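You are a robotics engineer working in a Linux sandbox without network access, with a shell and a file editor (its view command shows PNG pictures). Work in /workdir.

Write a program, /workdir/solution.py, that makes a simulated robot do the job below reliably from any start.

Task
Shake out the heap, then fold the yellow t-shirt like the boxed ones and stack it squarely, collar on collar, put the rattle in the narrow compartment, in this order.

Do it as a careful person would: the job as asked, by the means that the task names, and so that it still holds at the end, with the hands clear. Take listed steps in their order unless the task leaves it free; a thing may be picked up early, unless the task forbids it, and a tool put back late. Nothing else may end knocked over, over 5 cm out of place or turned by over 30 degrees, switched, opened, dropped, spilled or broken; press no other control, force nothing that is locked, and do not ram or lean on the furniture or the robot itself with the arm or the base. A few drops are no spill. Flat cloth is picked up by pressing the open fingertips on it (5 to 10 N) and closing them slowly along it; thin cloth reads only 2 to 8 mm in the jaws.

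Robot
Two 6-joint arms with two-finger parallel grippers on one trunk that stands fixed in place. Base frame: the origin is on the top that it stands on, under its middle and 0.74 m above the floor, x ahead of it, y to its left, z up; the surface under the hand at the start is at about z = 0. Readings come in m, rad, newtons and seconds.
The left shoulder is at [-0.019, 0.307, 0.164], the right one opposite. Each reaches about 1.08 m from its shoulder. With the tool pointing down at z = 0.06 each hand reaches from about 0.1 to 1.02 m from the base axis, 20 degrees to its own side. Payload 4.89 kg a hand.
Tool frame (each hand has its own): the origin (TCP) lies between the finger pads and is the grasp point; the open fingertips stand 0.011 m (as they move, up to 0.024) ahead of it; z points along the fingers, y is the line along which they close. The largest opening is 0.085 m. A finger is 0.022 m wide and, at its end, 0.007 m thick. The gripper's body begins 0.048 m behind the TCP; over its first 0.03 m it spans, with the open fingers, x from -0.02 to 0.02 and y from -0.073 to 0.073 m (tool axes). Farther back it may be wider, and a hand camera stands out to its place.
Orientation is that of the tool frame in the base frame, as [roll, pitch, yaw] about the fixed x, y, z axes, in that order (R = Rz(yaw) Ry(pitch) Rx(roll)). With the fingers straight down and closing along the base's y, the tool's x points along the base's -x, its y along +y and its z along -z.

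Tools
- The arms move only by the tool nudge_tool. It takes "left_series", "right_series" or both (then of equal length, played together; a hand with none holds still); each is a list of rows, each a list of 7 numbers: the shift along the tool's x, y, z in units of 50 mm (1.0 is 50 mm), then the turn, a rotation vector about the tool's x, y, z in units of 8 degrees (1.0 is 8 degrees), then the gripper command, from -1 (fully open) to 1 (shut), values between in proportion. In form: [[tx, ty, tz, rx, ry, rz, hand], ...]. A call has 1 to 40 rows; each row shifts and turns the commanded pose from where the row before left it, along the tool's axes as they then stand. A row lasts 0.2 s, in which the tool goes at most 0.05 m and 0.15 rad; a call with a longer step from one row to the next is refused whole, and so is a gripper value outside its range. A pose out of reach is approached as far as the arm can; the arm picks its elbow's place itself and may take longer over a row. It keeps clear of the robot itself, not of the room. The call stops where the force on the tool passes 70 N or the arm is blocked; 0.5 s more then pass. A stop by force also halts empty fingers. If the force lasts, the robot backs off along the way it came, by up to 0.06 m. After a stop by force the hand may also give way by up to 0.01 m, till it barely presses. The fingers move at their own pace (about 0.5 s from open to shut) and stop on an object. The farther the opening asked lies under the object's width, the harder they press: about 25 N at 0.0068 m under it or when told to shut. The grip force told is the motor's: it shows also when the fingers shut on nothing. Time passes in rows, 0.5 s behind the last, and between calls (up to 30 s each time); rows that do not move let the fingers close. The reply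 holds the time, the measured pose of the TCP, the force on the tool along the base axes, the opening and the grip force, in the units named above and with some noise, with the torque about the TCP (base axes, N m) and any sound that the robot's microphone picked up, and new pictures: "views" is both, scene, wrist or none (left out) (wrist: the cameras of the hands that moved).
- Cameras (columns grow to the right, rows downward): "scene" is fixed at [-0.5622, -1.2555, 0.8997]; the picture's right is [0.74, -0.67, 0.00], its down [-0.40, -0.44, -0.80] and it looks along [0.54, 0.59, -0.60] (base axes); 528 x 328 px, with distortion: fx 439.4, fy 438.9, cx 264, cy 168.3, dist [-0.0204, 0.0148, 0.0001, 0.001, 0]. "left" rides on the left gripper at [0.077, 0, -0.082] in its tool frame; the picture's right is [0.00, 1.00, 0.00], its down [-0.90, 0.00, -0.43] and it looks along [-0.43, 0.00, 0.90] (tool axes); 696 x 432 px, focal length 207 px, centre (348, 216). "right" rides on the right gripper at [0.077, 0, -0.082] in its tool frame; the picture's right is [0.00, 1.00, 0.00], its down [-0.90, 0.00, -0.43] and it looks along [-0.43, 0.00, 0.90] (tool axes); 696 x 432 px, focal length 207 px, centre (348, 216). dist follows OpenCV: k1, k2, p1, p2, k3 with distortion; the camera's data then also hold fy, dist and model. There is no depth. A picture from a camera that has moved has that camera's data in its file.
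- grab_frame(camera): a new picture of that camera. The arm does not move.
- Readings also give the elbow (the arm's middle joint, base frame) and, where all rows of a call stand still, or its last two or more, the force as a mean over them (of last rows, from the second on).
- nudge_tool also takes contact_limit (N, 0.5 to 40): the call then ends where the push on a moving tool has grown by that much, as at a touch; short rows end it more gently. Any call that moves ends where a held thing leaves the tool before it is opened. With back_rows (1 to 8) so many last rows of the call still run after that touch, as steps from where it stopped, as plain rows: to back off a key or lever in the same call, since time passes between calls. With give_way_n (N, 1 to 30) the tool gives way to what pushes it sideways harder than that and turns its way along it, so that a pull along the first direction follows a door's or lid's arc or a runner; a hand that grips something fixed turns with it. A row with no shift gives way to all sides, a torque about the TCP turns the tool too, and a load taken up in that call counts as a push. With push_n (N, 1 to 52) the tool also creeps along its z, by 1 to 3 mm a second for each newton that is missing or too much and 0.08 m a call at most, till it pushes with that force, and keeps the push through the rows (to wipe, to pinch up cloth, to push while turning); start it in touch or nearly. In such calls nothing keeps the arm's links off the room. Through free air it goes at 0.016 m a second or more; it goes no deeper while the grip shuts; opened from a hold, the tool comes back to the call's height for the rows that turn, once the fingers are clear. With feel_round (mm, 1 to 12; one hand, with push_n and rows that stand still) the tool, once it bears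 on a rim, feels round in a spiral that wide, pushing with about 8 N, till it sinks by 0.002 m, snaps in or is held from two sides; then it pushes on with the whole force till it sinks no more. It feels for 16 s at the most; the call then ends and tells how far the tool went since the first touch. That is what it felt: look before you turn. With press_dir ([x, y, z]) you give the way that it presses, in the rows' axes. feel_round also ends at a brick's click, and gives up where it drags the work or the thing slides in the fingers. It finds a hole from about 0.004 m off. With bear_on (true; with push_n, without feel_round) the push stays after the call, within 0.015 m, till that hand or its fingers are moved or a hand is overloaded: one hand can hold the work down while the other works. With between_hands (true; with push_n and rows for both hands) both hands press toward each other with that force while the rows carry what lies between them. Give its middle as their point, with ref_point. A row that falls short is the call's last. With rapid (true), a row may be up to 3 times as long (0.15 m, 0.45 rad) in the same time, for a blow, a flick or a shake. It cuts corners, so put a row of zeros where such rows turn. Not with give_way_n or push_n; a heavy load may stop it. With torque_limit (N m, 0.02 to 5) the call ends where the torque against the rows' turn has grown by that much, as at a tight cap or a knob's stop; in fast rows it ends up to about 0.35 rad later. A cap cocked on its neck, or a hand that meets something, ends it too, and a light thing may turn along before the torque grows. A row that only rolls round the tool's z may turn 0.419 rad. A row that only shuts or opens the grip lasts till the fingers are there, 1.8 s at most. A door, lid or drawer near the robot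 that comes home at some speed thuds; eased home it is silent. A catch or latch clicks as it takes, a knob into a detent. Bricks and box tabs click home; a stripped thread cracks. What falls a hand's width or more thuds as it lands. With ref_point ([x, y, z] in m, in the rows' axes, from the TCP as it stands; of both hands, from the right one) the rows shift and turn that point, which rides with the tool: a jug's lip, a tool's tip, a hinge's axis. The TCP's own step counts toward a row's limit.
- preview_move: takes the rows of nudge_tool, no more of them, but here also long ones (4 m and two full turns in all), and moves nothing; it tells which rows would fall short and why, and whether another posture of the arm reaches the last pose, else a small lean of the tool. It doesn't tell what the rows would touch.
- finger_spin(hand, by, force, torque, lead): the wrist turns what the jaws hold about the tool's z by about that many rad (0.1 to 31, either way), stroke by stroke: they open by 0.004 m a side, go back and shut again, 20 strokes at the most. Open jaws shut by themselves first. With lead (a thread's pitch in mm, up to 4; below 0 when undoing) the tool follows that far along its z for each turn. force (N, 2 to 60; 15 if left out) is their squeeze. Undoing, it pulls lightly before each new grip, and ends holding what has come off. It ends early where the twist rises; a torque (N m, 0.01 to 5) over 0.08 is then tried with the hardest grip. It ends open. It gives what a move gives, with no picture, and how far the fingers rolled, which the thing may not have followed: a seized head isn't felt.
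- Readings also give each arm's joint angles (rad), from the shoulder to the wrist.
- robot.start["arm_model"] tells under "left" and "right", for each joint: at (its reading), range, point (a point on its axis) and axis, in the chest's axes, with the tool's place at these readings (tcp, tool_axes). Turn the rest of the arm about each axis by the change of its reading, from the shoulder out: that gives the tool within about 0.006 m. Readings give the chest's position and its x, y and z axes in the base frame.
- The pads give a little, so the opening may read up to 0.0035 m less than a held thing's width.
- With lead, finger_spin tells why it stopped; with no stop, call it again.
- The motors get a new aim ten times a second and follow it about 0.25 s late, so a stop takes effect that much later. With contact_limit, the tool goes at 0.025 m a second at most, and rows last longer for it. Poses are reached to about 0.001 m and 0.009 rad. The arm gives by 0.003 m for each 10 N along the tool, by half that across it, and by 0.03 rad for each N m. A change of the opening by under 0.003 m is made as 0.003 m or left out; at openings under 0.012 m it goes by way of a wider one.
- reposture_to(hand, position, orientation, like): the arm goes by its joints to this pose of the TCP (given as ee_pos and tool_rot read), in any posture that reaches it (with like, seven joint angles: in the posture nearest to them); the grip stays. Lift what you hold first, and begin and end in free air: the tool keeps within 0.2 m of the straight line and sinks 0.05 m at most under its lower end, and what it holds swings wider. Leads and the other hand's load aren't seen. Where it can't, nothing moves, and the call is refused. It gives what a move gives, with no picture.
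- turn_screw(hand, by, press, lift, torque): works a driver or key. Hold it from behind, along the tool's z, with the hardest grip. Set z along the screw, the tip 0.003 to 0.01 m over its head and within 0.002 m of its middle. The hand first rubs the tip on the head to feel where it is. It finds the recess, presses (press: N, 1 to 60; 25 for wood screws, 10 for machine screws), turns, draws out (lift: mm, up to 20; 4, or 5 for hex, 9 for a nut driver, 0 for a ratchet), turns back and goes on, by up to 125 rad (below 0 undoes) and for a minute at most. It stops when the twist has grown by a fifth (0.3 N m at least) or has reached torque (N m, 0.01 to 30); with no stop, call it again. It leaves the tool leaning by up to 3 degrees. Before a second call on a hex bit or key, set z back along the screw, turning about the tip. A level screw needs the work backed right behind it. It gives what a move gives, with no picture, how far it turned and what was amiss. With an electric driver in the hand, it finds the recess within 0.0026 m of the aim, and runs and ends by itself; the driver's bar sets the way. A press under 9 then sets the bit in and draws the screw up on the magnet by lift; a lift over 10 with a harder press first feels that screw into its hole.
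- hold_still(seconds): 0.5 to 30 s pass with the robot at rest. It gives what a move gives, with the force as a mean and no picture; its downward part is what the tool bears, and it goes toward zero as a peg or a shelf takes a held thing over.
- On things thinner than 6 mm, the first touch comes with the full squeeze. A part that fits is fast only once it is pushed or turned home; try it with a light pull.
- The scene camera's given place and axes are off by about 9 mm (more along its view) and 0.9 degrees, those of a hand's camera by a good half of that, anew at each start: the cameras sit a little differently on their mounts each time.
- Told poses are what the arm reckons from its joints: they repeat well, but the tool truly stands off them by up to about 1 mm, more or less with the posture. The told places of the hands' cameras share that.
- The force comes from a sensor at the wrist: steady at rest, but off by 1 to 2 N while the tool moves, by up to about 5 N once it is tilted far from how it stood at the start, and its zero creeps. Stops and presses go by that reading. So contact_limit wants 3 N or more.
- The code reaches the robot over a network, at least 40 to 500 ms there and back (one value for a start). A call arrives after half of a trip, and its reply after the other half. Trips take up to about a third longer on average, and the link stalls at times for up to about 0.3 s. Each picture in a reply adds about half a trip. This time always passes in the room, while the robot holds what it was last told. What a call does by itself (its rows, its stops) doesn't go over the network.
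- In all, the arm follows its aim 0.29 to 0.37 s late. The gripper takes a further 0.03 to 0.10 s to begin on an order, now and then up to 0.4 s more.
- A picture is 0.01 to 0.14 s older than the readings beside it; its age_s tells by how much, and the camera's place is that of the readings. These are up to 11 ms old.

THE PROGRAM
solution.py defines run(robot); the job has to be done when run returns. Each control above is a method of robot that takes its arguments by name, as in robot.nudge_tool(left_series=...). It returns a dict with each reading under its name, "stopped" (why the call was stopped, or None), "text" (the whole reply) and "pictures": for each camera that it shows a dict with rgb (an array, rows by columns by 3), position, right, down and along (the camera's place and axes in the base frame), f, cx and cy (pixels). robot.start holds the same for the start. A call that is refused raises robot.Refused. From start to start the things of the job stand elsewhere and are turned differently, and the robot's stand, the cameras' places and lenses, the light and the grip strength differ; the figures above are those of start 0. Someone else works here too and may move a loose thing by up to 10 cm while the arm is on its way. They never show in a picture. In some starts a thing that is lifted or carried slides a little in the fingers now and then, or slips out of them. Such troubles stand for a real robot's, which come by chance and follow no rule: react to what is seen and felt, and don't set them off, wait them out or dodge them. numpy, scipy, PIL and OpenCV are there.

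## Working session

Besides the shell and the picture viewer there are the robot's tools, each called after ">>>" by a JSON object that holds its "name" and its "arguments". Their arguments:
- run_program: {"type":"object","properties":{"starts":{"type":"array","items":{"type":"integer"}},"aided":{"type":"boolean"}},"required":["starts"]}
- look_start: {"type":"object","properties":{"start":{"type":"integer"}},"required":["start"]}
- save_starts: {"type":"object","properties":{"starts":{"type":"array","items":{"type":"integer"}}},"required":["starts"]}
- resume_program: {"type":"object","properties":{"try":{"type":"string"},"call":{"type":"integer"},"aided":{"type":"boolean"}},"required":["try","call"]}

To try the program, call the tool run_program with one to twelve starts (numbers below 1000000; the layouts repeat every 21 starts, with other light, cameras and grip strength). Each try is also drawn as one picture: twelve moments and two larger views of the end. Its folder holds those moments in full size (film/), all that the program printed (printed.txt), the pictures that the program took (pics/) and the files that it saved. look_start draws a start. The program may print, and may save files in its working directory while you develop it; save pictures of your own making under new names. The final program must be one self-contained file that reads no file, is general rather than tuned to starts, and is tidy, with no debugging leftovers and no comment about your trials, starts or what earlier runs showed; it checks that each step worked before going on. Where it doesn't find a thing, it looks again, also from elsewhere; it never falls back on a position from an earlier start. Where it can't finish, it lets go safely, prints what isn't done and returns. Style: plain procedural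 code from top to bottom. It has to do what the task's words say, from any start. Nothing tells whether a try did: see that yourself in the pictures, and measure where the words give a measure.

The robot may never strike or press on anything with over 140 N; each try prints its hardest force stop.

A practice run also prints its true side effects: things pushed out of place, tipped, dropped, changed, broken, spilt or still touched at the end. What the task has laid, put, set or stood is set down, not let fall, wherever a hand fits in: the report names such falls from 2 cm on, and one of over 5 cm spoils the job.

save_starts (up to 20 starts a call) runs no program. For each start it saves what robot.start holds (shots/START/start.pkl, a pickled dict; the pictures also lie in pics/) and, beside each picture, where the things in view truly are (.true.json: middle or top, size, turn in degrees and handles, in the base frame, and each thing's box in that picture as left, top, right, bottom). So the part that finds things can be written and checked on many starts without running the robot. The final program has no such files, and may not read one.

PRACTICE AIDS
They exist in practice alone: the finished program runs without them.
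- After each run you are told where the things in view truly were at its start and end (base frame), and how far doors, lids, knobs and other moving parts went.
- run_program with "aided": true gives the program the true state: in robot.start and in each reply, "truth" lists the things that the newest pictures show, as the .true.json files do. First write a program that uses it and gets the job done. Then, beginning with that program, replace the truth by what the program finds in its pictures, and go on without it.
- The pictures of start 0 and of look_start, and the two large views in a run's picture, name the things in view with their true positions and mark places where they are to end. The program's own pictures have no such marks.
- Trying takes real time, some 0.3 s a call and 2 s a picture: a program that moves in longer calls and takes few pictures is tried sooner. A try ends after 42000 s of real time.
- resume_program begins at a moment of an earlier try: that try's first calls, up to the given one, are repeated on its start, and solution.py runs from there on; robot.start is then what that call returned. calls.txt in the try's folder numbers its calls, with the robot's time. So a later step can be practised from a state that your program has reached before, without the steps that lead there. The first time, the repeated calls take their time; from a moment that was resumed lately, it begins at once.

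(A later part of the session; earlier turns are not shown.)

```bash
cd /workdir; cat src/b_see.py
```

```text
# ---------------------------------------------------------------- pictures

def project(picture, points):
    ray = np.asarray(points, float) - picture["position"]
    depth = np.maximum(ray @ picture["along"], 1e-3)
    return np.stack([picture["cx"] + picture["f"] * (ray @ picture["right"]) / depth,
                     picture["cy"] + picture["f"] * (ray @ picture["down"]) / depth], -1)


def remounted(picture, error):
    """The picture with its camera shifted and turned by an error of the mount, given in the camera's axes."""
    axes = np.array([picture["right"], picture["down"], picture["along"]], float)
    right, down, ahead = turn(error[3:]).T @ axes
    return {**picture, "position": picture["position"] + error[:3] @ axes, "right": right, "down": down, "along": ahead}


def expected_marks(picture, hand):
    """Where the open fingers should show: the columns of their inner corners, then the rows of their tips."""
    tcp, axes = S["tool"][hand]
    corners = np.array([(x, side * WIDE / 2, 0.010) for x in (-0.011, 0.009) for side in (-1, 1)])
    pixels = project(picture, tcp + corners @ axes.T)
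    return np.r_[pixels[:2, 0], pixels[2:, 1]]


def finger_marks(rgb, expected):
    """Where the open fingers do show, or None if they don't stand out."""
    marks = np.zeros(4)
    for i, inward in enumerate((1, -1)):
        column, row = int(expected[i]) - 55, int(expected[i + 2]) - 45
        patch = rgb[row:row + 105, column:column + 110].max(2).astype(np.float32)[:, ::inward]
        patch = cv2.resize(patch, None, fx=4, fy=4, interpolation=cv2.INTER_LINEAR)
        dark, light = np.percentile(patch, 3), np.median(patch[:, -100:])
        finger = largest_part(patch < dark + 0.4 * (light - dark))
        if light < 1.6 * dark or not finger.any():
            return None
        top = np.flatnonzero(finger.any(1))[0]
        inner = np.flatnonzero(finger[top:top + 140].any(0))[-1] + 1
        marks[i], marks[i + 2] = column + 55 + inward * (inner / 4 - 55), row + top / 4
    return marks if abs(marks[2] - marks[3]) < 4 and np.abs(marks - expected).max() < 32 else None


def take_picture(hand):
    """A picture from an open hand. The fingers in it tell how the camera truly sits on its mount."""
    picture = dict(S["robot"].grab_frame(camera=hand)["pictures"][hand])
    marks = finger_marks(picture["rgb"], expected_marks(picture, hand))
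    if marks is not None:
        S["marks"][hand].append(marks)
    if S["marks"][hand]:
        seen, spread = np.median(S["marks"][hand], axis=0), np.repeat([0.004, 0.006], 3)
        error = least_squares(lambda e: np.r_[2 * (expected_marks(remounted(picture, e * spread), hand) - seen), e],
                              np.zeros(6), diff_step=1e-3).x
        picture = remounted(picture, error * spread)
    left, right, _, tip = expected_marks(picture, hand)
    row, column = np.indices(picture["rgb"].shape[:2])
    outside = np.maximum(np.maximum(left - column, column - right) - 25, 0)
    free = (row < tip - 5 + 0.55 * outside) | ((column > left + 5) & (column < right - 5) & (row < tip + 85))
    free = cv2.distanceTransform(np.pad(free, 1).astype(np.uint8), cv2.DIST_L2, 3)[1:-1, 1:-1]
    picture.update(free=np.clip((free - 1) / 15, 0, 1), cx=picture["cx"] - 0.5, cy=picture["cy"] - 0.5)
    return picture


def look_from(poses):
    travel(poses)
    return [take_picture(hand) for hand in poses]


def from_above(picture, image, area, z):
    """An image as it would show from straight above on the level z: rows run along x, columns along y."""
    x, y = np.meshgrid(np.arange(area[0], area[2], PIXEL), np.arange(area[1], area[3], PIXEL), indexing="ij")
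    pixels = project(picture, np.stack([x, y, np.full_like(x, z)], -1)).clip(-10, 5000).astype(np.float32)
    return cv2.remap(image.astype(np.float32), pixels[..., 0], pixels[..., 1], cv2.INTER_LINEAR)


def blend(pictures, images, area, z):
    """One view from above out of several; the camera that stands nearest over a place counts most."""
    total, weights = 0, 0
    x, y = np.meshgrid(np.arange(area[0], area[2], PIXEL), np.arange(area[1], area[3], PIXEL), indexing="ij")
    for picture, image in zip(pictures, images):
        off = np.hypot(x - picture["position"][0], y - picture["position"][1])
        weight = from_above(picture, picture["free"], area, z) * np.exp(-np.minimum(off, 0.8) / 0.04)
        total, weights = total + from_above(picture, image, area, z) * weight, weights + weight
    return total / (weights + 1e-20), weights > 1e-12


def log_colours(picture, blur=0.7):
    return np.moveaxis(np.log(cv2.GaussianBlur(picture["rgb"].astype(np.float32), (0, 0), blur) + 6), 2, 0)


def largest_part(mask):
    count, labels, stats, _ = cv2.connectedComponentsWithStats(mask.astype(np.uint8))
    return labels == 1 + stats[1:, 4].argmax() if count > 1 else np.zeros(mask.shape, bool)


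def opened(mask, size):
    return cv2.morphologyEx(mask.astype(np.uint8), cv2.MORPH_OPEN, np.ones((size, size), np.uint8)) > 0


def places(mask, area):
    return np.argwhere(mask) * PIXEL + area[:2]


def resample(points, step=0.003):
    """Even steps round a closed line, counterclockwise, and the outward normal at each."""
    if np.sum(points[:, 0] * np.roll(points[:, 1], -1) - points[:, 1] * np.roll(points[:, 0], -1)) < 0:
        points = points[::-1]
    closed = np.vstack([points, points[:1]])
    length = np.r_[0, np.cumsum(np.linalg.norm(np.diff(closed, axis=0), axis=1))]
    points = np.stack([np.interp(np.arange(0, length[-1], step), length, closed[:, k]) for k in (0, 1)], 1)
    tangent = np.roll(points, -1, 0) - np.roll(points, 1, 0)
    return points, np.c_[tangent[:, 1], -tangent[:, 0]] / (np.linalg.norm(tangent, axis=1, keepdims=True) + 1e-9)


def shape_of(mask, area):
    """The largest patch of a mask, holes filled: its mask, the points inside it, its outline and normals."""
    contours = cv2.findContours(largest_part(mask).astype(np.uint8), cv2.RETR_EXTERNAL, cv2.CHAIN_APPROX_NONE)[0]
    if not contours or len(contours[0]) < 20:
        return None
    filled = cv2.drawContours(np.zeros(mask.shape, np.uint8), contours, 0, 1, -1) > 0
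    line, normals = resample(gaussian_filter1d(contours[0][:, 0, ::-1] * PIXEL + area[:2], 1.2, axis=0, mode="wrap"))
    return {"mask": filled, "area": area, "inside": places(filled, area)[::7], "size": filled.sum() * PIXEL ** 2,
            "outline": line + normals * PIXEL / 2, "normals": normals}


def covers(shape, points):
    index = np.round((np.asarray(points) - shape["area"][:2]) / PIXEL).astype(int)
    index = np.clip(index, 0, np.array(shape["mask"].shape) - 1)
    return shape["mask"][index[..., 0], index[..., 1]]


def find_wall(picture):
    """The x at which the table meets the wall ahead: the sharpest straight drop in the wood's colour."""
    area = (0.58, -0.40, 0.86, 0.40)
    red, green, blue = log_colours(picture)
    warmth = from_above(picture, red - blue + 0.5 * green, area, 0.0)
    seen = from_above(picture, picture["free"], area, 0.0) > 0.5
    drop = np.ma.masked_array(warmth[:-4] - warmth[4:], ~(seen[:-4] & seen[4:]))
    drop = np.where(drop.count(1) > 60, np.ma.median(drop, axis=1).filled(0), 0)
    sharp = drop - gaussian_filter1d(drop, 8)
    return area[0] + (sharp.argmax() + 2) * PIXEL if sharp.max() > 0.02 else None


def yellowness(picture):
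    """About 0 on the table and 1 on the yellow cloth, whatever the light and the camera's cast."""
    red, green, blue = log_colours(picture)
    lit = (red > np.log(45)) & (picture["free"] > 0)
    tint = 2 * green - red - blue
    tint = tint - np.percentile(tint[lit & (red > np.median(red[lit]))], 35)
    core = largest_part(opened((tint > 0.35) & lit & (red > green), 3))
    return np.where(lit, tint / (np.median(tint[core]) if core.sum() > 100 else 0.5), 0).clip(-1, 1.2)


def find_cloth(pictures, z=0.005):
    """The yellow cloth as seen from above, or None; "whole" tells that all of its rim was in view."""
    area = (-0.10, -1.0, S["wall"] - 0.004, 0.56)
    yellow, seen = blend(pictures, [yellowness(picture) for picture in pictures], area, z)
    cloth = shape_of(opened(yellow > 0.55, 3), area)
    if cloth is None or cloth["size"] < 0.008:
        return None
    cloth["whole"] = seen[cv2.dilate(cloth["mask"].astype(np.uint8), np.ones((7, 7), np.uint8)) > 0].all()
    colours = [log_colours(picture) for picture in pictures]
    redness = blend(pictures, [red - green for red, green, _ in colours], area, z)[0]
    inner = opened(cv2.erode(cloth["mask"].astype(np.uint8), np.ones((7, 7), np.uint8)), 3)
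    cloth["print"] = places(opened(inner & (redness > np.median(redness[cloth["mask"]]) + 0.2), 2), area)
    return cloth


# ---------------------------------------------------------------- reading the shirt

# Half of a flat t-shirt's outline: u runs from the collar to the hem, v to the side; with each stretch's name and weight.
PATTERN = [(0.012, 0.0, "collar", 3), (0.009, 0.030, "collar", 3), (0.0, 0.050, "collar", 3),
           (0.011, 0.058, "shoulder", 2), (0.044, 0.133, "sleeve", 1.5), (0.075, 0.190, "sleeve", 1.5),
           (0.120, 0.245, "cuff", 1.5), (0.196, 0.187, "cuff", 1.5), (0.176, 0.153, "side", 0.7),
           (0.430, 0.154, "hem", 0.7), (0.430, 0.0, "hem", 0.7)]
LENGTH, HALF_WIDTH = PATTERN[-2][:2]


def pattern():
    """The whole outline in even steps, with the normal, name and weight of each point."""
    half = np.array([corner[:2] for corner in PATTERN])
    points, normals = resample(np.vstack([half, half[-2:0:-1] * (1, -1)]))
    fine = np.vstack([np.linspace(a, b, 50, endpoint=False) for a, b in zip(half, half[1:])])
    stretch = cKDTree(fine).query(np.c_[points[:, 0], np.abs(points[:, 1])])[1] // 50
    return points, normals, np.array([PATTERN[i][2] for i in stretch]), np.array([PATTERN[i][3] for i in stretch])


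def on_shirt(shirt, u, v):
    return shirt["origin"] + np.multiply.outer(u, shirt["axis"]) + np.multiply.outer(v, across(shirt["axis"]))


def in_shirt(shirt, points):
    return (np.asarray(points) - shirt["origin"]) @ np.c_[shirt["axis"], across(shirt["axis"])]


def settle_pattern(cloth, tree, shirt, points, normals, weights):
    """Slides the pattern onto the stretches of the outline near it; tells how well each of its points matches."""
    for reach in (0.010, 0.008, 0.006, 0.005, 0.005, 0.004, 0.004, 0.004):
        here = on_shirt(shirt, *points.T)
        facing = on_shirt(shirt, *normals.T) - shirt["origin"]
        distance, nearest = tree.query(np.c_[here, 0.012 * facing])
        normal = cloth["normals"][nearest]
        gap = np.sum((cloth["outline"][nearest] - here) * normal, 1)
        weight = np.sqrt(weights) * np.exp(-0.25 * (distance / (reach + 0.003)) ** 2)
        centre = np.average(here, axis=0, weights=weight + 1e-9)
        arms = np.c_[normal, np.sum(across((here - centre).T).T * normal, 1)] * weight[:, None]
        step = np.linalg.solve(arms.T @ arms + np.diag([0.3, 0.3, 0.003]), arms.T @ (gap * weight))
        swing = turn([0, 0, step[2]])[:2, :2]
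        shirt = {"origin": centre + step[:2] + swing @ (shirt["origin"] - centre), "axis": swing @ shirt["axis"]}
    return shirt, np.exp(-0.5 * (distance / 0.008) ** 4)


def read_shirt(cloth):
    """Where the shirt's pattern fits the outline best, and how much of each of its stretches shows there."""
    points, normals, names, weights = pattern()
    rim, rim_normals = cloth["outline"], cloth["normals"]
    low, guesses = rim.min(0) - 0.5, []
    for angle in range(0, 360, 4):
        axes = np.array([along(angle), across(along(angle))])
        i, j = np.nonzero(normals @ axes @ rim_normals.T > 0.96)
        cell = ((rim[j] - (points @ axes)[i] - low) / 0.006).astype(int).clip(0, 299)
        votes = np.bincount(cell @ (300, 1), weights[i], 90000).reshape(300, 300)
        votes = cv2.GaussianBlur(votes, (0, 0), 0.9)
        peak = np.unravel_index(votes.argmax(), votes.shape)
        guesses.append((votes[peak], {"origin": low + (np.array(peak) + 0.5) * 0.006, "axis": axes[0]}))
    tree, best = cKDTree(np.c_[rim, 0.012 * rim_normals]), None
    flat = cv2.fillPoly(np.zeros((300, 300), np.uint8), [np.int32((points[:, ::-1] + 0.5) / 0.004)], 1)
    flat = cv2.dilate(flat, np.ones((5, 5), np.uint8))
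    for _, guess in sorted(guesses, key=lambda pair: -pair[0])[:24]:
        shirt, match = settle_pattern(cloth, tree, guess, points, normals, weights)
        cell = ((in_shirt(shirt, cloth["inside"]) + 0.5) / 0.004).astype(int).clip(0, 299)
        shirt["astray"] = cloth["size"] * np.mean(flat[cell[:, 0], cell[:, 1]] == 0)
        shirt["score"] = 0.003 * match @ weights - 20 * shirt["astray"]
        shirt["shows"] = {name: [match[(names == name) & (points[:, 1] * side > 0)].mean() for side in (-1, 1)]
                          for name in set(names)}
        if best is None or shirt["score"] > best["score"]:
            best = shirt
    best["front_up"] = len(cloth["print"]) * PIXEL ** 2 > 0.00005
    return best


def tip_of(cloth, point):
    """The place to pinch a tip of the outline, and the heading from it into the cloth."""
    distance = np.linalg.norm(cloth["inside"] - point, axis=1)
    place = cloth["inside"][distance < 0.037].mean(0)
    return place, heading(cloth["inside"][distance < 0.09].mean(0) - place)


def loose_ends(cloth):
    """The outline's tips, first those that stick out most and so have least of the cloth on them."""
    crowd = cKDTree(cloth["inside"]).query_ball_point(cloth["outline"], 0.045, return_length=True)
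    ends = []
    for point in cloth["outline"][np.argsort(crowd)]:
        if all(np.linalg.norm(point - end) > 0.06 for end in ends):
            ends.append(point)
    return ends[:6]


def far_ends(cloth):
    rim = cloth["outline"]
    apart = np.linalg.norm(rim[:, None] - rim[None], axis=2)
    return rim[list(np.unravel_index(apart.argmax(), apart.shape))]


def rectangle(shape, axis):
    """A folded shirt as a rectangle: origin in the middle of one end, axis about as given, length and width."""
    rim, normals = shape["outline"], shape["normals"]
    for _ in range(3):
        u, slopes = rim @ axis, []
        middle = np.abs(u - (u.min() + u.max()) / 2) < 0.36 * np.ptp(u)
        sides = [middle & (normals @ across(axis) * side > 0.8) for side in (-1, 1)]
        if min(side.sum() for side in sides) < 8:
            break
        slopes = [np.polyfit(u[side], rim[side] @ across(axis), 1)[0] for side in sides]
        axis = unit(axis + np.mean(slopes) * across(axis))
    u, v = rim @ axis, rim @ across(axis)
    low, high = [np.median(v[side]) for side in sides] if slopes else (v.min(), v.max())
    end = np.median(np.sort(u)[-int(0.6 * (high - low) / 0.003):])
    return {"origin": u.min() * axis + (low + high) / 2 * across(axis), "axis": axis,
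            "length": end - u.min(), "width": high - low}


def find_pile(pictures):
    """The top shirt in the box, as a rectangle whose origin is at the collar, with its height; or None."""
    area = (-0.10, -1.05, 0.60, -0.40)
    colours = [log_colours(picture) for picture in pictures]
    redness = [(red - green).clip(0, 0.9) * (red > np.log(35)) for red, green, _ in colours]
    rough = shape_of(opened(blend(pictures, redness, area, 0.045)[0] > 0.6, 5), area)
    if rough is None or rough["size"] < 0.02:
        return None
    area = (*(rough["outline"].min(0) - 0.03), *(rough["outline"].max(0) + 0.03))
    levels = np.arange(0.015, 0.09, 0.002)
    unlike = [np.std([from_above(*pair, area, z) > 0.55 for pair in zip(pictures, redness)], axis=0).sum() for z in levels]
    top = levels[np.argmin(gaussian_filter1d(unlike, 1))]
    shape = shape_of(opened(blend(pictures, redness, area, top)[0] > 0.5, 5), area)
    corners = cv2.boxPoints(cv2.minAreaRect(shape["outline"].astype(np.float32)))
    axis = unit(max(corners[1] - corners[0], corners[2] - corners[1], key=np.linalg.norm))
    u = shape["inside"] @ axis
    if np.sum(u < u.min() + 0.02) > np.sum(u > u.max() - 0.02):
        axis = -axis
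    return {**rectangle(shape, axis), "top": top}




# ---------------------------------------------------------------- the rattle and its compartment

BALL, BALLS_APART = 0.031, 0.078


def find_compartment(picture, pile):
    """The free floor of the narrow compartment behind the pile: its middle, long axis and length; or None."""
    seed = on_shirt(pile, pile["length"] + 0.068, 0.0)
    area = (*(seed - 0.2), *(seed + 0.2))
    red, green, blue = [from_above(picture, colour, area, 0.004) for colour in log_colours(picture)]
    near = np.abs(in_shirt({**pile, "origin": seed}, places(np.ones(red.shape, bool), area))).reshape(*red.shape, 2)
    sample = (near[..., 0] < 0.012) & (near[..., 1] < 0.07)
    off = [colour - np.median(colour[sample]) for colour in (red - blue, red - green, green)]
    floor = (np.abs(off[0]) < 0.16) & (np.abs(off[1]) < 0.1) & (off[2] > -0.7) & (near[..., 0] < 0.05)
    shape = shape_of(opened(floor & (from_above(picture, picture["free"], area, 0.004) > 0.2), 5), area)
    if shape is None:
        return None
    corners = cv2.boxPoints(cv2.minAreaRect(shape["outline"].astype(np.float32)))
    axis = unit(max(corners[1] - corners[0], corners[2] - corners[1], key=np.linalg.norm))
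    u, v = (places(shape["mask"], area) @ np.c_[axis, across(axis)]).T
    counts, edges = np.histogram(u, np.arange(u.min(), u.max() + 0.006, 0.006))
    free = edges[np.flatnonzero(largest_part(counts[None] > 0.75 * np.percentile(counts, 75)))] + 0.003
    middle = free.mean() * axis + v[(u > free[0]) & (u < free[-1])].mean() * across(axis)
    fits = 0.13 < np.ptp(free) < 0.3 and 0.04 < counts.max() * PIXEL ** 2 / 0.006 < 0.1
    return {"middle": middle, "axis": axis, "length": np.ptp(free)} if fits else None


def ball_rays(picture, mask):
    """The direction to each round patch of a mask, and how far a ball that looks so large would be."""
    _, _, stats, centres = cv2.connectedComponentsWithStats(opened(mask & (picture["free"] > 0), 3).astype(np.uint8))
    rays = []
    for (_, _, width, height, size), (column, row) in zip(stats[1:], centres[1:]):
        ray = picture["along"] + ((column - picture["cx"]) * np.array(picture["right"])
                                  + (row - picture["cy"]) * np.array(picture["down"])) / picture["f"]
        if size > 30 and size > 0.5 * width * height and ray[2] < -0.2:
            rays.append((unit(ray), picture["f"] * BALL * np.linalg.norm(ray) ** 1.5 / np.sqrt(size * 4 / np.pi)))
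    return rays


def find_rattle(picture):
    """The rattle's middle (x, y, z) and long axis, from its red and its blue ball; or None."""
    red, green, blue = log_colours(picture)
    rosy, warm = [tint - np.median(tint[picture["free"] > 0]) for tint in (red + blue - 2 * green, red - green)]
    best = (0.7, None)
    for red_ray, red_range in ball_rays(picture, (rosy > 0.25) & (warm > 0.15) & (red > np.log(45))):
        for blue_ray, blue_range in ball_rays(picture, (warm < -0.25) & (green > np.log(35))):
            camera = np.array(picture["position"])
            drop = BALLS_APART / (np.linalg.norm(red_ray / red_ray[2] - blue_ray / blue_ray[2]) + 1e-6)
            z = camera[2] - drop
            if not -0.02 < z < 0.13:
                continue
            ends = [camera + ray * ((z if z > 0.055 else BALL / 2) - camera[2]) / ray[2] for ray in (red_ray, blue_ray)]
            misfit = sum(abs(np.log(np.linalg.norm(end - camera) / far)) for end, far in zip(ends, (red_range, blue_range)))
            if misfit < best[0]:
                best = (misfit, {"middle": (ends[0] + ends[1]) / 2, "axis": unit((ends[1] - ends[0])[:2])})
    return best[1]
```

```bash
cd /workdir; cat src/c_do.py
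```

```text
# ---------------------------------------------------------------- looking for things

OVER_MIDDLE = {hand: at((0.43, MIDDLE + 0.14 * SIDE[hand]), 0.29, -90 * SIDE[hand], (0, 0), WIDE) for hand in HANDS}
OVER_SIDES = {"left": at((0.43, 0.27), 0.29, 0, (0, 0), WIDE), "right": at((0.46, -0.62), 0.29, 0, (0, 0), WIDE)}


def look_at(place, height=0.22):
    """A picture from right over a place, by the hand on its side."""
    hand = "left" if place[1] > MIDDLE + 0.12 else "right"
    for yaw in (0, -90 * SIDE[hand]):
        pose = at(np.minimum(place + 0.02 * along(yaw), (S["wall"] - 0.12, 0.36)), height, yaw, -6 * along(yaw), WIDE)
        if route({hand: pose}):
            return look_from({hand: pose})
    return []


def see_cloth(pictures=None, z=0.005):
    """Looks for the yellow cloth, from more and more places till all of it is in view."""
    pictures = pictures or look_from(OVER_MIDDLE)
    cloth = find_cloth(pictures, z)
    if cloth is None:
        pictures += look_from(OVER_SIDES) + look_from(OVER_MIDDLE)
        cloth = find_cloth(pictures, z)
    if cloth is None:
        raise Trouble("the yellow shirt is not in sight")
    if not cloth["whole"]:
        cloth = find_cloth(pictures + look_at(cloth["inside"].mean(0), 0.29), z) or cloth
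    return cloth


def see_pile():
    place = np.array([0.22, -0.74])
    for _ in range(3):
        pictures = []
        for shift in (-0.06, 0.06):
            pictures += look_from({"right": at(place + (0.09, shift), 0.25, 0, (-20, 0), WIDE)})
        pile = find_pile(pictures)
        if pile is None:
            place = place + (0.08, 0.08)
            continue
        return pile
    raise Trouble("the boxed shirts are not in sight")


# ---------------------------------------------------------------- pinching cloth

PRESS = -0.003      # where the fingertips are sent to press on cloth


def yaws_for(hand, closing, swing=0.0):
    """The yaws that close along a heading, first the one that turns the camera away from the other hand."""
    best = -45 * SIDE[hand] - swing
    first = best + wrap(closing - 90 - best, 180)
    return [first, first - 180 * np.sign(first - best or 1)]


def first_clear(plans):
    """Of several plans, each with "spots" to go down on and a "path" to follow from there, one that is clear."""
    best = None
    for plan in plans:
        hover = {hand: spot + at(z=0.025, xy=0, yaw=0, lean=0, grip=0, pace=0) for hand, spot in plan["spots"].items()}
        down = {hand: [np.r_[spot[:7], 0.013]] for hand, spot in plan["spots"].items()}
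        found = route(hover, chain(down, plan["path"]))
        if found and (best is None or found[1] > best["room"] + 0.002):
            best = {**plan, "way": chain(found[0], down), "room": found[1]}
        if best and best["room"] > 0.008:
            break
    if best is None:
        raise Trouble("no clear way to take hold of the cloth")
    return best


def press(plan):
    """Brings the open fingertips down on the plan's spots, till they press gently."""
    move(plan["way"])
    for _ in range(3):
        push = {hand: S["force"][hand][2] for hand in plan["spots"]}
        wrong = {hand: [at(z=S["pose"][hand][2] + (force - 8) * 0.0004)] for hand, force in push.items()
                 if not 2.5 < force < 17}
        if not wrong:
            return
        move(wrong)


def closing(plan):
    """The rows that close the pressing fingers along the cloth; "drift" moves a hand on meanwhile."""
    path = {}
    for hand in plan["spots"]:
        pose, drift = S["pose"][hand], np.asarray(plan.get("drift", {}).get(hand, (0.0, 0.0)))
        path[hand] = [at(pose[:2] + drift * i / 4, pose[2] + 0.0006 * i, pose[3] + 0.7 * (i % 2), grip=pose[6] * (1 - i / 4))
                      for i in range(1, 5)] + [at(z=pose[2] + 0.006)]
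    return path


def holding(hands):
    return all(S["width"][hand] > 0.0012 for hand in hands)


def letting_go(z):
    return [at(z=z + 0.003, grip=0.02), at(z=z + 0.006, grip=0.04), at(z=z + 0.015, grip=0.045)]


def shaking(hands, z):
    return {hand: [at(z=height, pace=0.14) for height in (z + 0.11, z + 0.11, z, z) * 2] for hand in hands}


# ---------------------------------------------------------------- shaking out

def hanging(hand, yaw):
    return at((0.35, MIDDLE + 0.25 * SIDE[hand]), 0.46, yaw)


def drawing_out(hand, yaw):
    """Lays what hangs from one hand on the table, drawn out toward that hand's side."""
    side = SIDE[hand]
    return [at((0.325, MIDDLE - 0.19 * side), 0.44, yaw), at((0.42, MIDDLE + 0.18 * side), 0.03),
            at((0.42, MIDDLE + 0.24 * side), 0.008), *letting_go(0.008), at(z=0.13)]


def set_down():
    """Lays whatever cloth the hands still hold on the table, and leaves them open and clear of it."""
    S["pose"].update({hand: measured_pose(hand) for hand in HANDS})
    holders = [hand for hand in HANDS if S["pose"][hand][6] < min(0.025, S["width"][hand] - 0.0012)]
    if len(holders) == 1:
        hand, other = holders[0], HANDS[holders[0] == "left"]
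        for yaw in (S["pose"][hand][3], 0):
            path = chain({other: [at(z=max(S["pose"][other][2], 0.13), grip=WIDE), REST[other]]},
                         {hand: [at(z=max(S["pose"][hand][2], 0.25)), at((0.35, MIDDLE + 0.25 * SIDE[hand]), 0.3, yaw, (0, 0)),
                                 hanging(hand, yaw)] + drawing_out(hand, yaw)})
            if clearance(path) > 0.002:
                return move(path)
    if holders:
        move({hand: [at(z=0.02 if abs(S["pose"][hand][1]) < 0.45 else 0.08)] for hand in holders})
    move({hand: [at(grip=max(S["pose"][hand][6], 0.04)), at(z=max(S["pose"][hand][2], 0.13))] for hand in HANDS})


def shake_by_one_end(cloth):
    """Lifts the cloth by a loose end, shakes it, and draws it out along the table."""
    def plans():
        ends = loose_ends(cloth)
        for end in sorted(ends[:3], key=lambda end: np.linalg.norm(end - (0.35, MIDDLE))) + ends[3:]:
            place, inward = tip_of(cloth, end)
            for hand in HANDS[::-1] if place[1] < 0.15 else HANDS:
                swing = wrap(-165 * SIDE[hand] - inward)
                for yaw in sorted(yaws_for(hand, inward + 90), key=lambda yaw: abs(wrap(yaw + swing))):
                    held = wrap(yaw + swing + 90 * SIDE[hand]) - 90 * SIDE[hand]
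                    lift = [at(z=0.03), at(((place[0] + 0.70) / 3, place[1] - 0.08 * SIDE[hand]), 0.28, (yaw + held) / 2),
                            hanging(hand, held)]
                    yield {"spots": {hand: at(place, PRESS, yaw, (0, 0), 0.045)}, "hand": hand, "lift": lift, "held": held,
                           "path": chain({hand: lift}, shaking([hand], 0.46), {hand: drawing_out(hand, held)})}

    plan = first_clear(plans())
    hand = plan["hand"]
    press(plan)
    move(chain(closing(plan), {hand: plan["lift"]}))
    if not holding([hand]):
        raise Trouble("the pinch came up empty")
    move(shaking([hand], 0.46), rapid=True)
    move({hand: drawing_out(hand, plan["held"])})


def side_by_side(x, apart, z, yaws, lean=0.0, pace=0.047):
    return {hand: [at((x, MIDDLE + SIDE[hand] * apart / 2), z, yaws[hand], (lean, 0), pace=pace)] for hand in HANDS}


def laying(way, apart, hang, yaws, lean):
    """Lays what hangs from both hands on the table, moving away from the robot (way 1) or toward it (-1)."""
    far = min(S["wall"] - 0.125, 0.605)
    first, last = (0.19, far) if way > 0 else (far + 0.03 + 0.0006 * lean, 0.245 if apart < 0.33 else 0.30)
    return chain(side_by_side(first, apart, hang, yaws, lean), side_by_side(last - 0.05 * way, apart, 0.03, yaws),
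                 side_by_side(last, apart, 0.007, yaws, pace=0.028),
                 {hand: letting_go(0.007) + [at(z=0.13)] for hand in HANDS})


def shake_by_two(grips, hang, way_for, longest=None):
    """Lifts the cloth by two grips (place, closing heading, opening), shakes it and lays it down.

    With longest, the hands first part by up to that much, till they feel the cloth taut between them.
    """
    def plans():
        for left, right in sorted((grips, grips[::-1]), key=lambda pair: pair[1][0][1] - pair[0][0][1]):
            grip, line = {"left": left, "right": right}, left[0] - right[0]
            swing, middle = wrap(90 - heading(line)), (left[0] + right[0]) / 2
            if abs(swing) > 115:
                continue
            way = way_for(swing)
            apart = min(np.linalg.norm(line) + 0.003, 0.50)
            options = {hand: yaws_for(hand, grip[hand][1], swing) for hand in HANDS}
            for pick in ((0, 0), (0, 1), (1, 0)):
                yaw = {hand: options[hand][k] for hand, k in zip(HANDS, pick)}
                held = {hand: yaw[hand] + swing for hand in HANDS}
                halfway = {hand: [at(z=0.025), at((middle + (0.31, MIDDLE)) / 2 + SIDE[hand] * apart / 2 * along(90 - swing / 2),
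                                                  0.6 * hang, yaw[hand] + swing / 2)] for hand in HANDS}
                lift = chain(halfway, side_by_side(0.31, apart, hang + 0.01, held))
                for lean in (-22, -32) if way > 0 else (0, 25, 40, 52):
                    yield {"spots": {hand: at(grip[hand][0], PRESS, yaw[hand], (0, 0), grip[hand][2]) for hand in HANDS},
                           "lift": lift, "held": held, "way_to_lay": way, "lean": lean, "apart": apart,
                           "path": chain(lift, shaking(HANDS, hang + 0.01),
                                         laying(way, max(apart, (longest or 0) - 0.06), hang, held, lean))}

    plan = first_clear(plans())
    apart = plan["apart"]
    press(plan)
    move(chain(closing(plan), plan["lift"]))
    if longest and holding(HANDS):
        move(side_by_side(0.31, longest, hang + 0.01, plan["held"], pace=0.004), contact_limit=3.0)
        apart = np.linalg.norm(S["pose"]["left"][:2] - S["pose"]["right"][:2]) - 0.016
    if holding(HANDS):
        move(chain(side_by_side(0.31, apart, hang + 0.01, plan["held"]), shaking(HANDS, hang + 0.01)), rapid=True)
    if not holding(HANDS):
        raise Trouble("a hand lost the cloth")
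    move(laying(plan["way_to_lay"], apart, hang, plan["held"], plan["lean"]))


def shake_by_far_ends(cloth):
    grips = [(place, inward + 90, 0.045) for place, inward in (tip_of(cloth, end) for end in far_ends(cloth))]
    shake_by_two(grips, 0.31, lambda swing: -1, longest=0.54)


def shake_by_shoulders(cloth, shirt, v):
    """Leaves the shirt on its front: the side that faces the way the hands go ends up underneath."""
    rim, grips = in_shirt(shirt, cloth["outline"]), []
    for side in (-1, 1):
        beside = rim[np.abs(rim[:, 1] - side * v) < 0.004, 0]
        top = beside.min() if len(beside) else 0.045
        grips.append((on_shirt(shirt, top + 0.0205, side * v), heading(shirt["axis"]), 0.035))
    face = 1 if shirt["front_up"] else -1
    shake_by_two(grips, 0.39, lambda swing: face * np.sign(along(heading(shirt["axis"]) + swing)[0]))


# ---------------------------------------------------------------- folding

def carry_edge(grips, inward, course):
    """Pinches an edge at two grips (where the outer finger stands, opening) and takes both along a course.

    The course is made for each grip from the place that the fingers shut on: (place, height, part of the tilt, opening).
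    """
    def plans():
        for tilt in FOLD_TILTS:
            for left, right in sorted((grips, grips[::-1]), key=lambda pair: pair[1][0][1] - pair[0][0][1]):
                grip, line = {"left": left, "right": right}, left[0] - right[0]
                splay = unit(across(inward) * (across(inward) @ line)) * max(0, 0.20 - np.linalg.norm(line)) * 110
                options = {hand: yaws_for(hand, heading(inward), wrap(90 - heading(line)) / 2) for hand in HANDS}
                path = {hand: [at(place, z, None, -SIDE[hand] * splay - inward * tilt * part, opening, 0.04)
                               for place, z, part, opening in course(grip[hand][0] + inward * grip[hand][1])]
                        for hand in HANDS}
                for pick in ((0, 0), (0, 1), (1, 0)):
                    yield {"spots": {hand: at(grip[hand][0] + inward * grip[hand][1] / 2, PRESS, options[hand][k],
                                              -SIDE[hand] * splay, grip[hand][1]) for hand, k in zip(HANDS, pick)},
                           "drift": {hand: inward * grip[hand][1] / 2 for hand in HANDS}, "path": path}

    plan = first_clear(plans())
    press(plan)
    move(chain(closing(plan), {hand: plan["path"][hand][:1] for hand in HANDS}))
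    if not holding(HANDS):
        raise Trouble("a pinch came up empty")
    move({hand: plan["path"][hand][1:] for hand in HANDS})


def fold_over(grips, inward, crease, landing, sweep):
    """Turns an edge over about a crease, lets go, and brushes the end of the flap flat."""
    def course(held):
        radius = (crease - held) @ inward
        end = held + inward * 2 * radius
        return [(held + inward * radius * (1 - np.cos(np.pi * part)),
                 0.008 + 0.7 * radius * np.sin(np.pi * part) + (landing - 0.008) * part, part, 0)
                for part in np.linspace(0, 1, 7)[1:]] + [
            (end, landing, 1, 0.016), (end + inward * 0.006, landing, 0, 0.024),
            (end + inward * (0.006 + sweep) / 2, landing, 0, 0.024), (end + inward * sweep, landing, 0, 0.024), (None, 0.13, 0, 0.024)]

    carry_edge(grips, inward, course)


FOLD_TILTS = (30, 15, 0, -12)


def follow_shirt(cloth, shirt):
    """The shirt's place, found again on those stretches of the pattern that the folds have left."""
    points, normals, _, weights = pattern()
    tree = cKDTree(np.c_[cloth["outline"], 0.012 * cloth["normals"]])
    return settle_pattern(cloth, tree, shirt, points, normals, weights)[0]


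def fold_side(cloth, shirt, side, crease):
    rim = in_shirt(shirt, cloth["outline"]) * (1, side)
    sleeve = rim[np.abs(rim[:, 0] - 0.125) < 0.02]
    hem = rim[np.abs(rim[:, 0] - (rim[:, 0].max() - 0.03)) < 0.008]
    grips = [(on_shirt(shirt, u, side * (v - inset)), opening)
             for (u, v), inset, opening in ((sleeve[sleeve[:, 1].argmax()], 0.010, 0.035), (hem[hem[:, 1].argmax()], 0.004, 0.03))]
    fold_over(grips, -side * across(shirt["axis"]), on_shirt(shirt, 0.0, side * crease), 0.012, 0.05)


def end_grips(cloth, shirt, inset, opening):
    """Two grips on the end that lies opposite the collar."""
    rim = in_shirt(shirt, cloth["outline"])
    return [(on_shirt(shirt, rim[np.abs(rim[:, 1] - v) < 0.005, 0].max() - inset, v), opening) for v in (-0.064, 0.064)]


def fold_hem(cloth, shirt, crease):
    fold_over(end_grips(cloth, shirt, 0.004, 0.04), -shirt["axis"], on_shirt(shirt, crease, 0.0), 0.028, 0.012)


def turn_over(cloth, pack):
    """Lifts the folded shirt by its fold till it hangs, and lays it down on its other side."""
    back, hang = pack["axis"], pack["length"] - 0.02

    def course(held):
        end = held + back * 0.02
        return [(held + back * 0.01, 0.035, 0, 0), (end + back * hang, hang + 0.035, 0, 0), (None, None, 0, 0),
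                (end + back * (hang - 0.02), hang, 0, 0), (end + back * 0.04, 0.045, 1, 0), (end, 0.016, 1, 0),
                (end, 0.02, 1, 0.016), (end - back * 0.004, 0.024, 1, 0.03), (end - back * 0.03, 0.04, 1, 0.03), (None, 0.13, 0, 0.03)]

    carry_edge(end_grips(cloth, pack, -0.005, 0.035), -back, course)


# ---------------------------------------------------------------- stacking

PIVOT = 0.15        # a folded shirt that is pulled sideways by its fold swings about a point this far behind it
BITE = 0.011        # how far inside the fold the fingertips hold it


def tow(pack, stops, last_heading, floor, end_floor):
    """Takes the folded shirt by its fold and draws it along, so that its pivot passes the stops (place, hand height)."""
    start, opening, tilt = heading(pack["axis"]), 0.055, 35
    slant = np.radians(tilt)
    pivot = on_shirt(pack, pack["length"] - BITE - PIVOT, 0.0)
    course, here, facing = [(pivot, start, stops[0][1])], pivot, start
    for place, z in stops + [(None, stops[-1][1])]:
        swing = wrap((last_heading if place is None else heading(place - here)) - facing)
        course += [(here, facing + part, z) for part in np.linspace(0, swing, int(abs(swing) / 15) + 2)[1:]]
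        facing += swing
        if place is not None:
            here = place
            course.append((here, facing, z))
    end, ahead = here + PIVOT * along(facing), along(facing)

    def plans():
        for yaw in yaws_for("right", start, (facing - start) / 2):
            for lean, aside in ((35, 0), (35, 12), (30, 22), (20, 30)):
                path = [at(place + PIVOT * along(way), z, yaw + way - start, -tilt * along(way), pace=0.04)
                        for place, way, z in course]
                for point in path:
                    point[4] = max(point[4], -200 * (S["wall"] - 0.09 - point[0]))
                axes = leaning(-across(ahead) * aside) @ tool_frame(at(0, 0, yaw + facing - start, -ahead * lean))[1]
                last = attitude(axes, yaw + facing - start)
                for point in path:
                    if np.linalg.norm(point[:2] - end) < 0.1:
                        point[3:6] = last[0], *last[1]
                leave = [at(z=end_floor + 0.009, pace=0.02), at(z=end_floor + 0.014, grip=0.016),
                         at(end + ahead * 0.003, end_floor + 0.018, grip=0.03),
                         at(end + ahead * 0.03, end_floor + 0.028, pace=0.015), at(z=0.15)]
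                spot = at(on_shirt(pack, pack["length"] + 0.004 - np.cos(slant) * opening / 2, 0.0),
                          floor + PRESS + np.sin(slant) * (opening / 2 + 0.007), yaw, -tilt * pack["axis"], opening)
                yield {"spots": {"right": spot}, "course": path, "leave": leave, "path": {"right": path + leave}}

    plan = first_clear(plans())
    press(plan)
    pose, shut = S["pose"]["right"], np.r_[pivot + PIVOT * pack["axis"], 0.0]
    shut[2] = pose[2] - np.sin(slant) * opening / 2 + 0.003
    move({"right": [at((pose[:3] + (shut - pose[:3]) * i / 4)[:2], pose[2] + (shut[2] - pose[2]) * i / 4,
                       pose[3] + 0.7 * (i % 2), grip=opening * (1 - i / 4)) for i in range(1, 5)]
          + [at(z=shut[2] + 0.003), plan["course"][0]]})
    if not holding(["right"]):
        raise Trouble("the pinch came up empty")
    for k in range(1, len(plan["course"]), 7):
        move({"right": plan["course"][k:k + 7]})
    move({"right": plan["leave"]})


def stack(pack, pile):
    ahead = on_shirt(pile, -0.035 - PIVOT - 0.01, 0.0)
    ahead[0] = min(ahead[0], S["wall"] - 0.125)
    goal = on_shirt(pile, (pile["length"] + pack["length"]) / 2 - BITE - PIVOT, 0.0)
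    over = pile["top"] + 0.03
    tow(pack, [(ahead + (-0.03, 0.24), 0.035), (ahead, over), (goal, over)], heading(pile["axis"]), 0.0, pile["top"])
```

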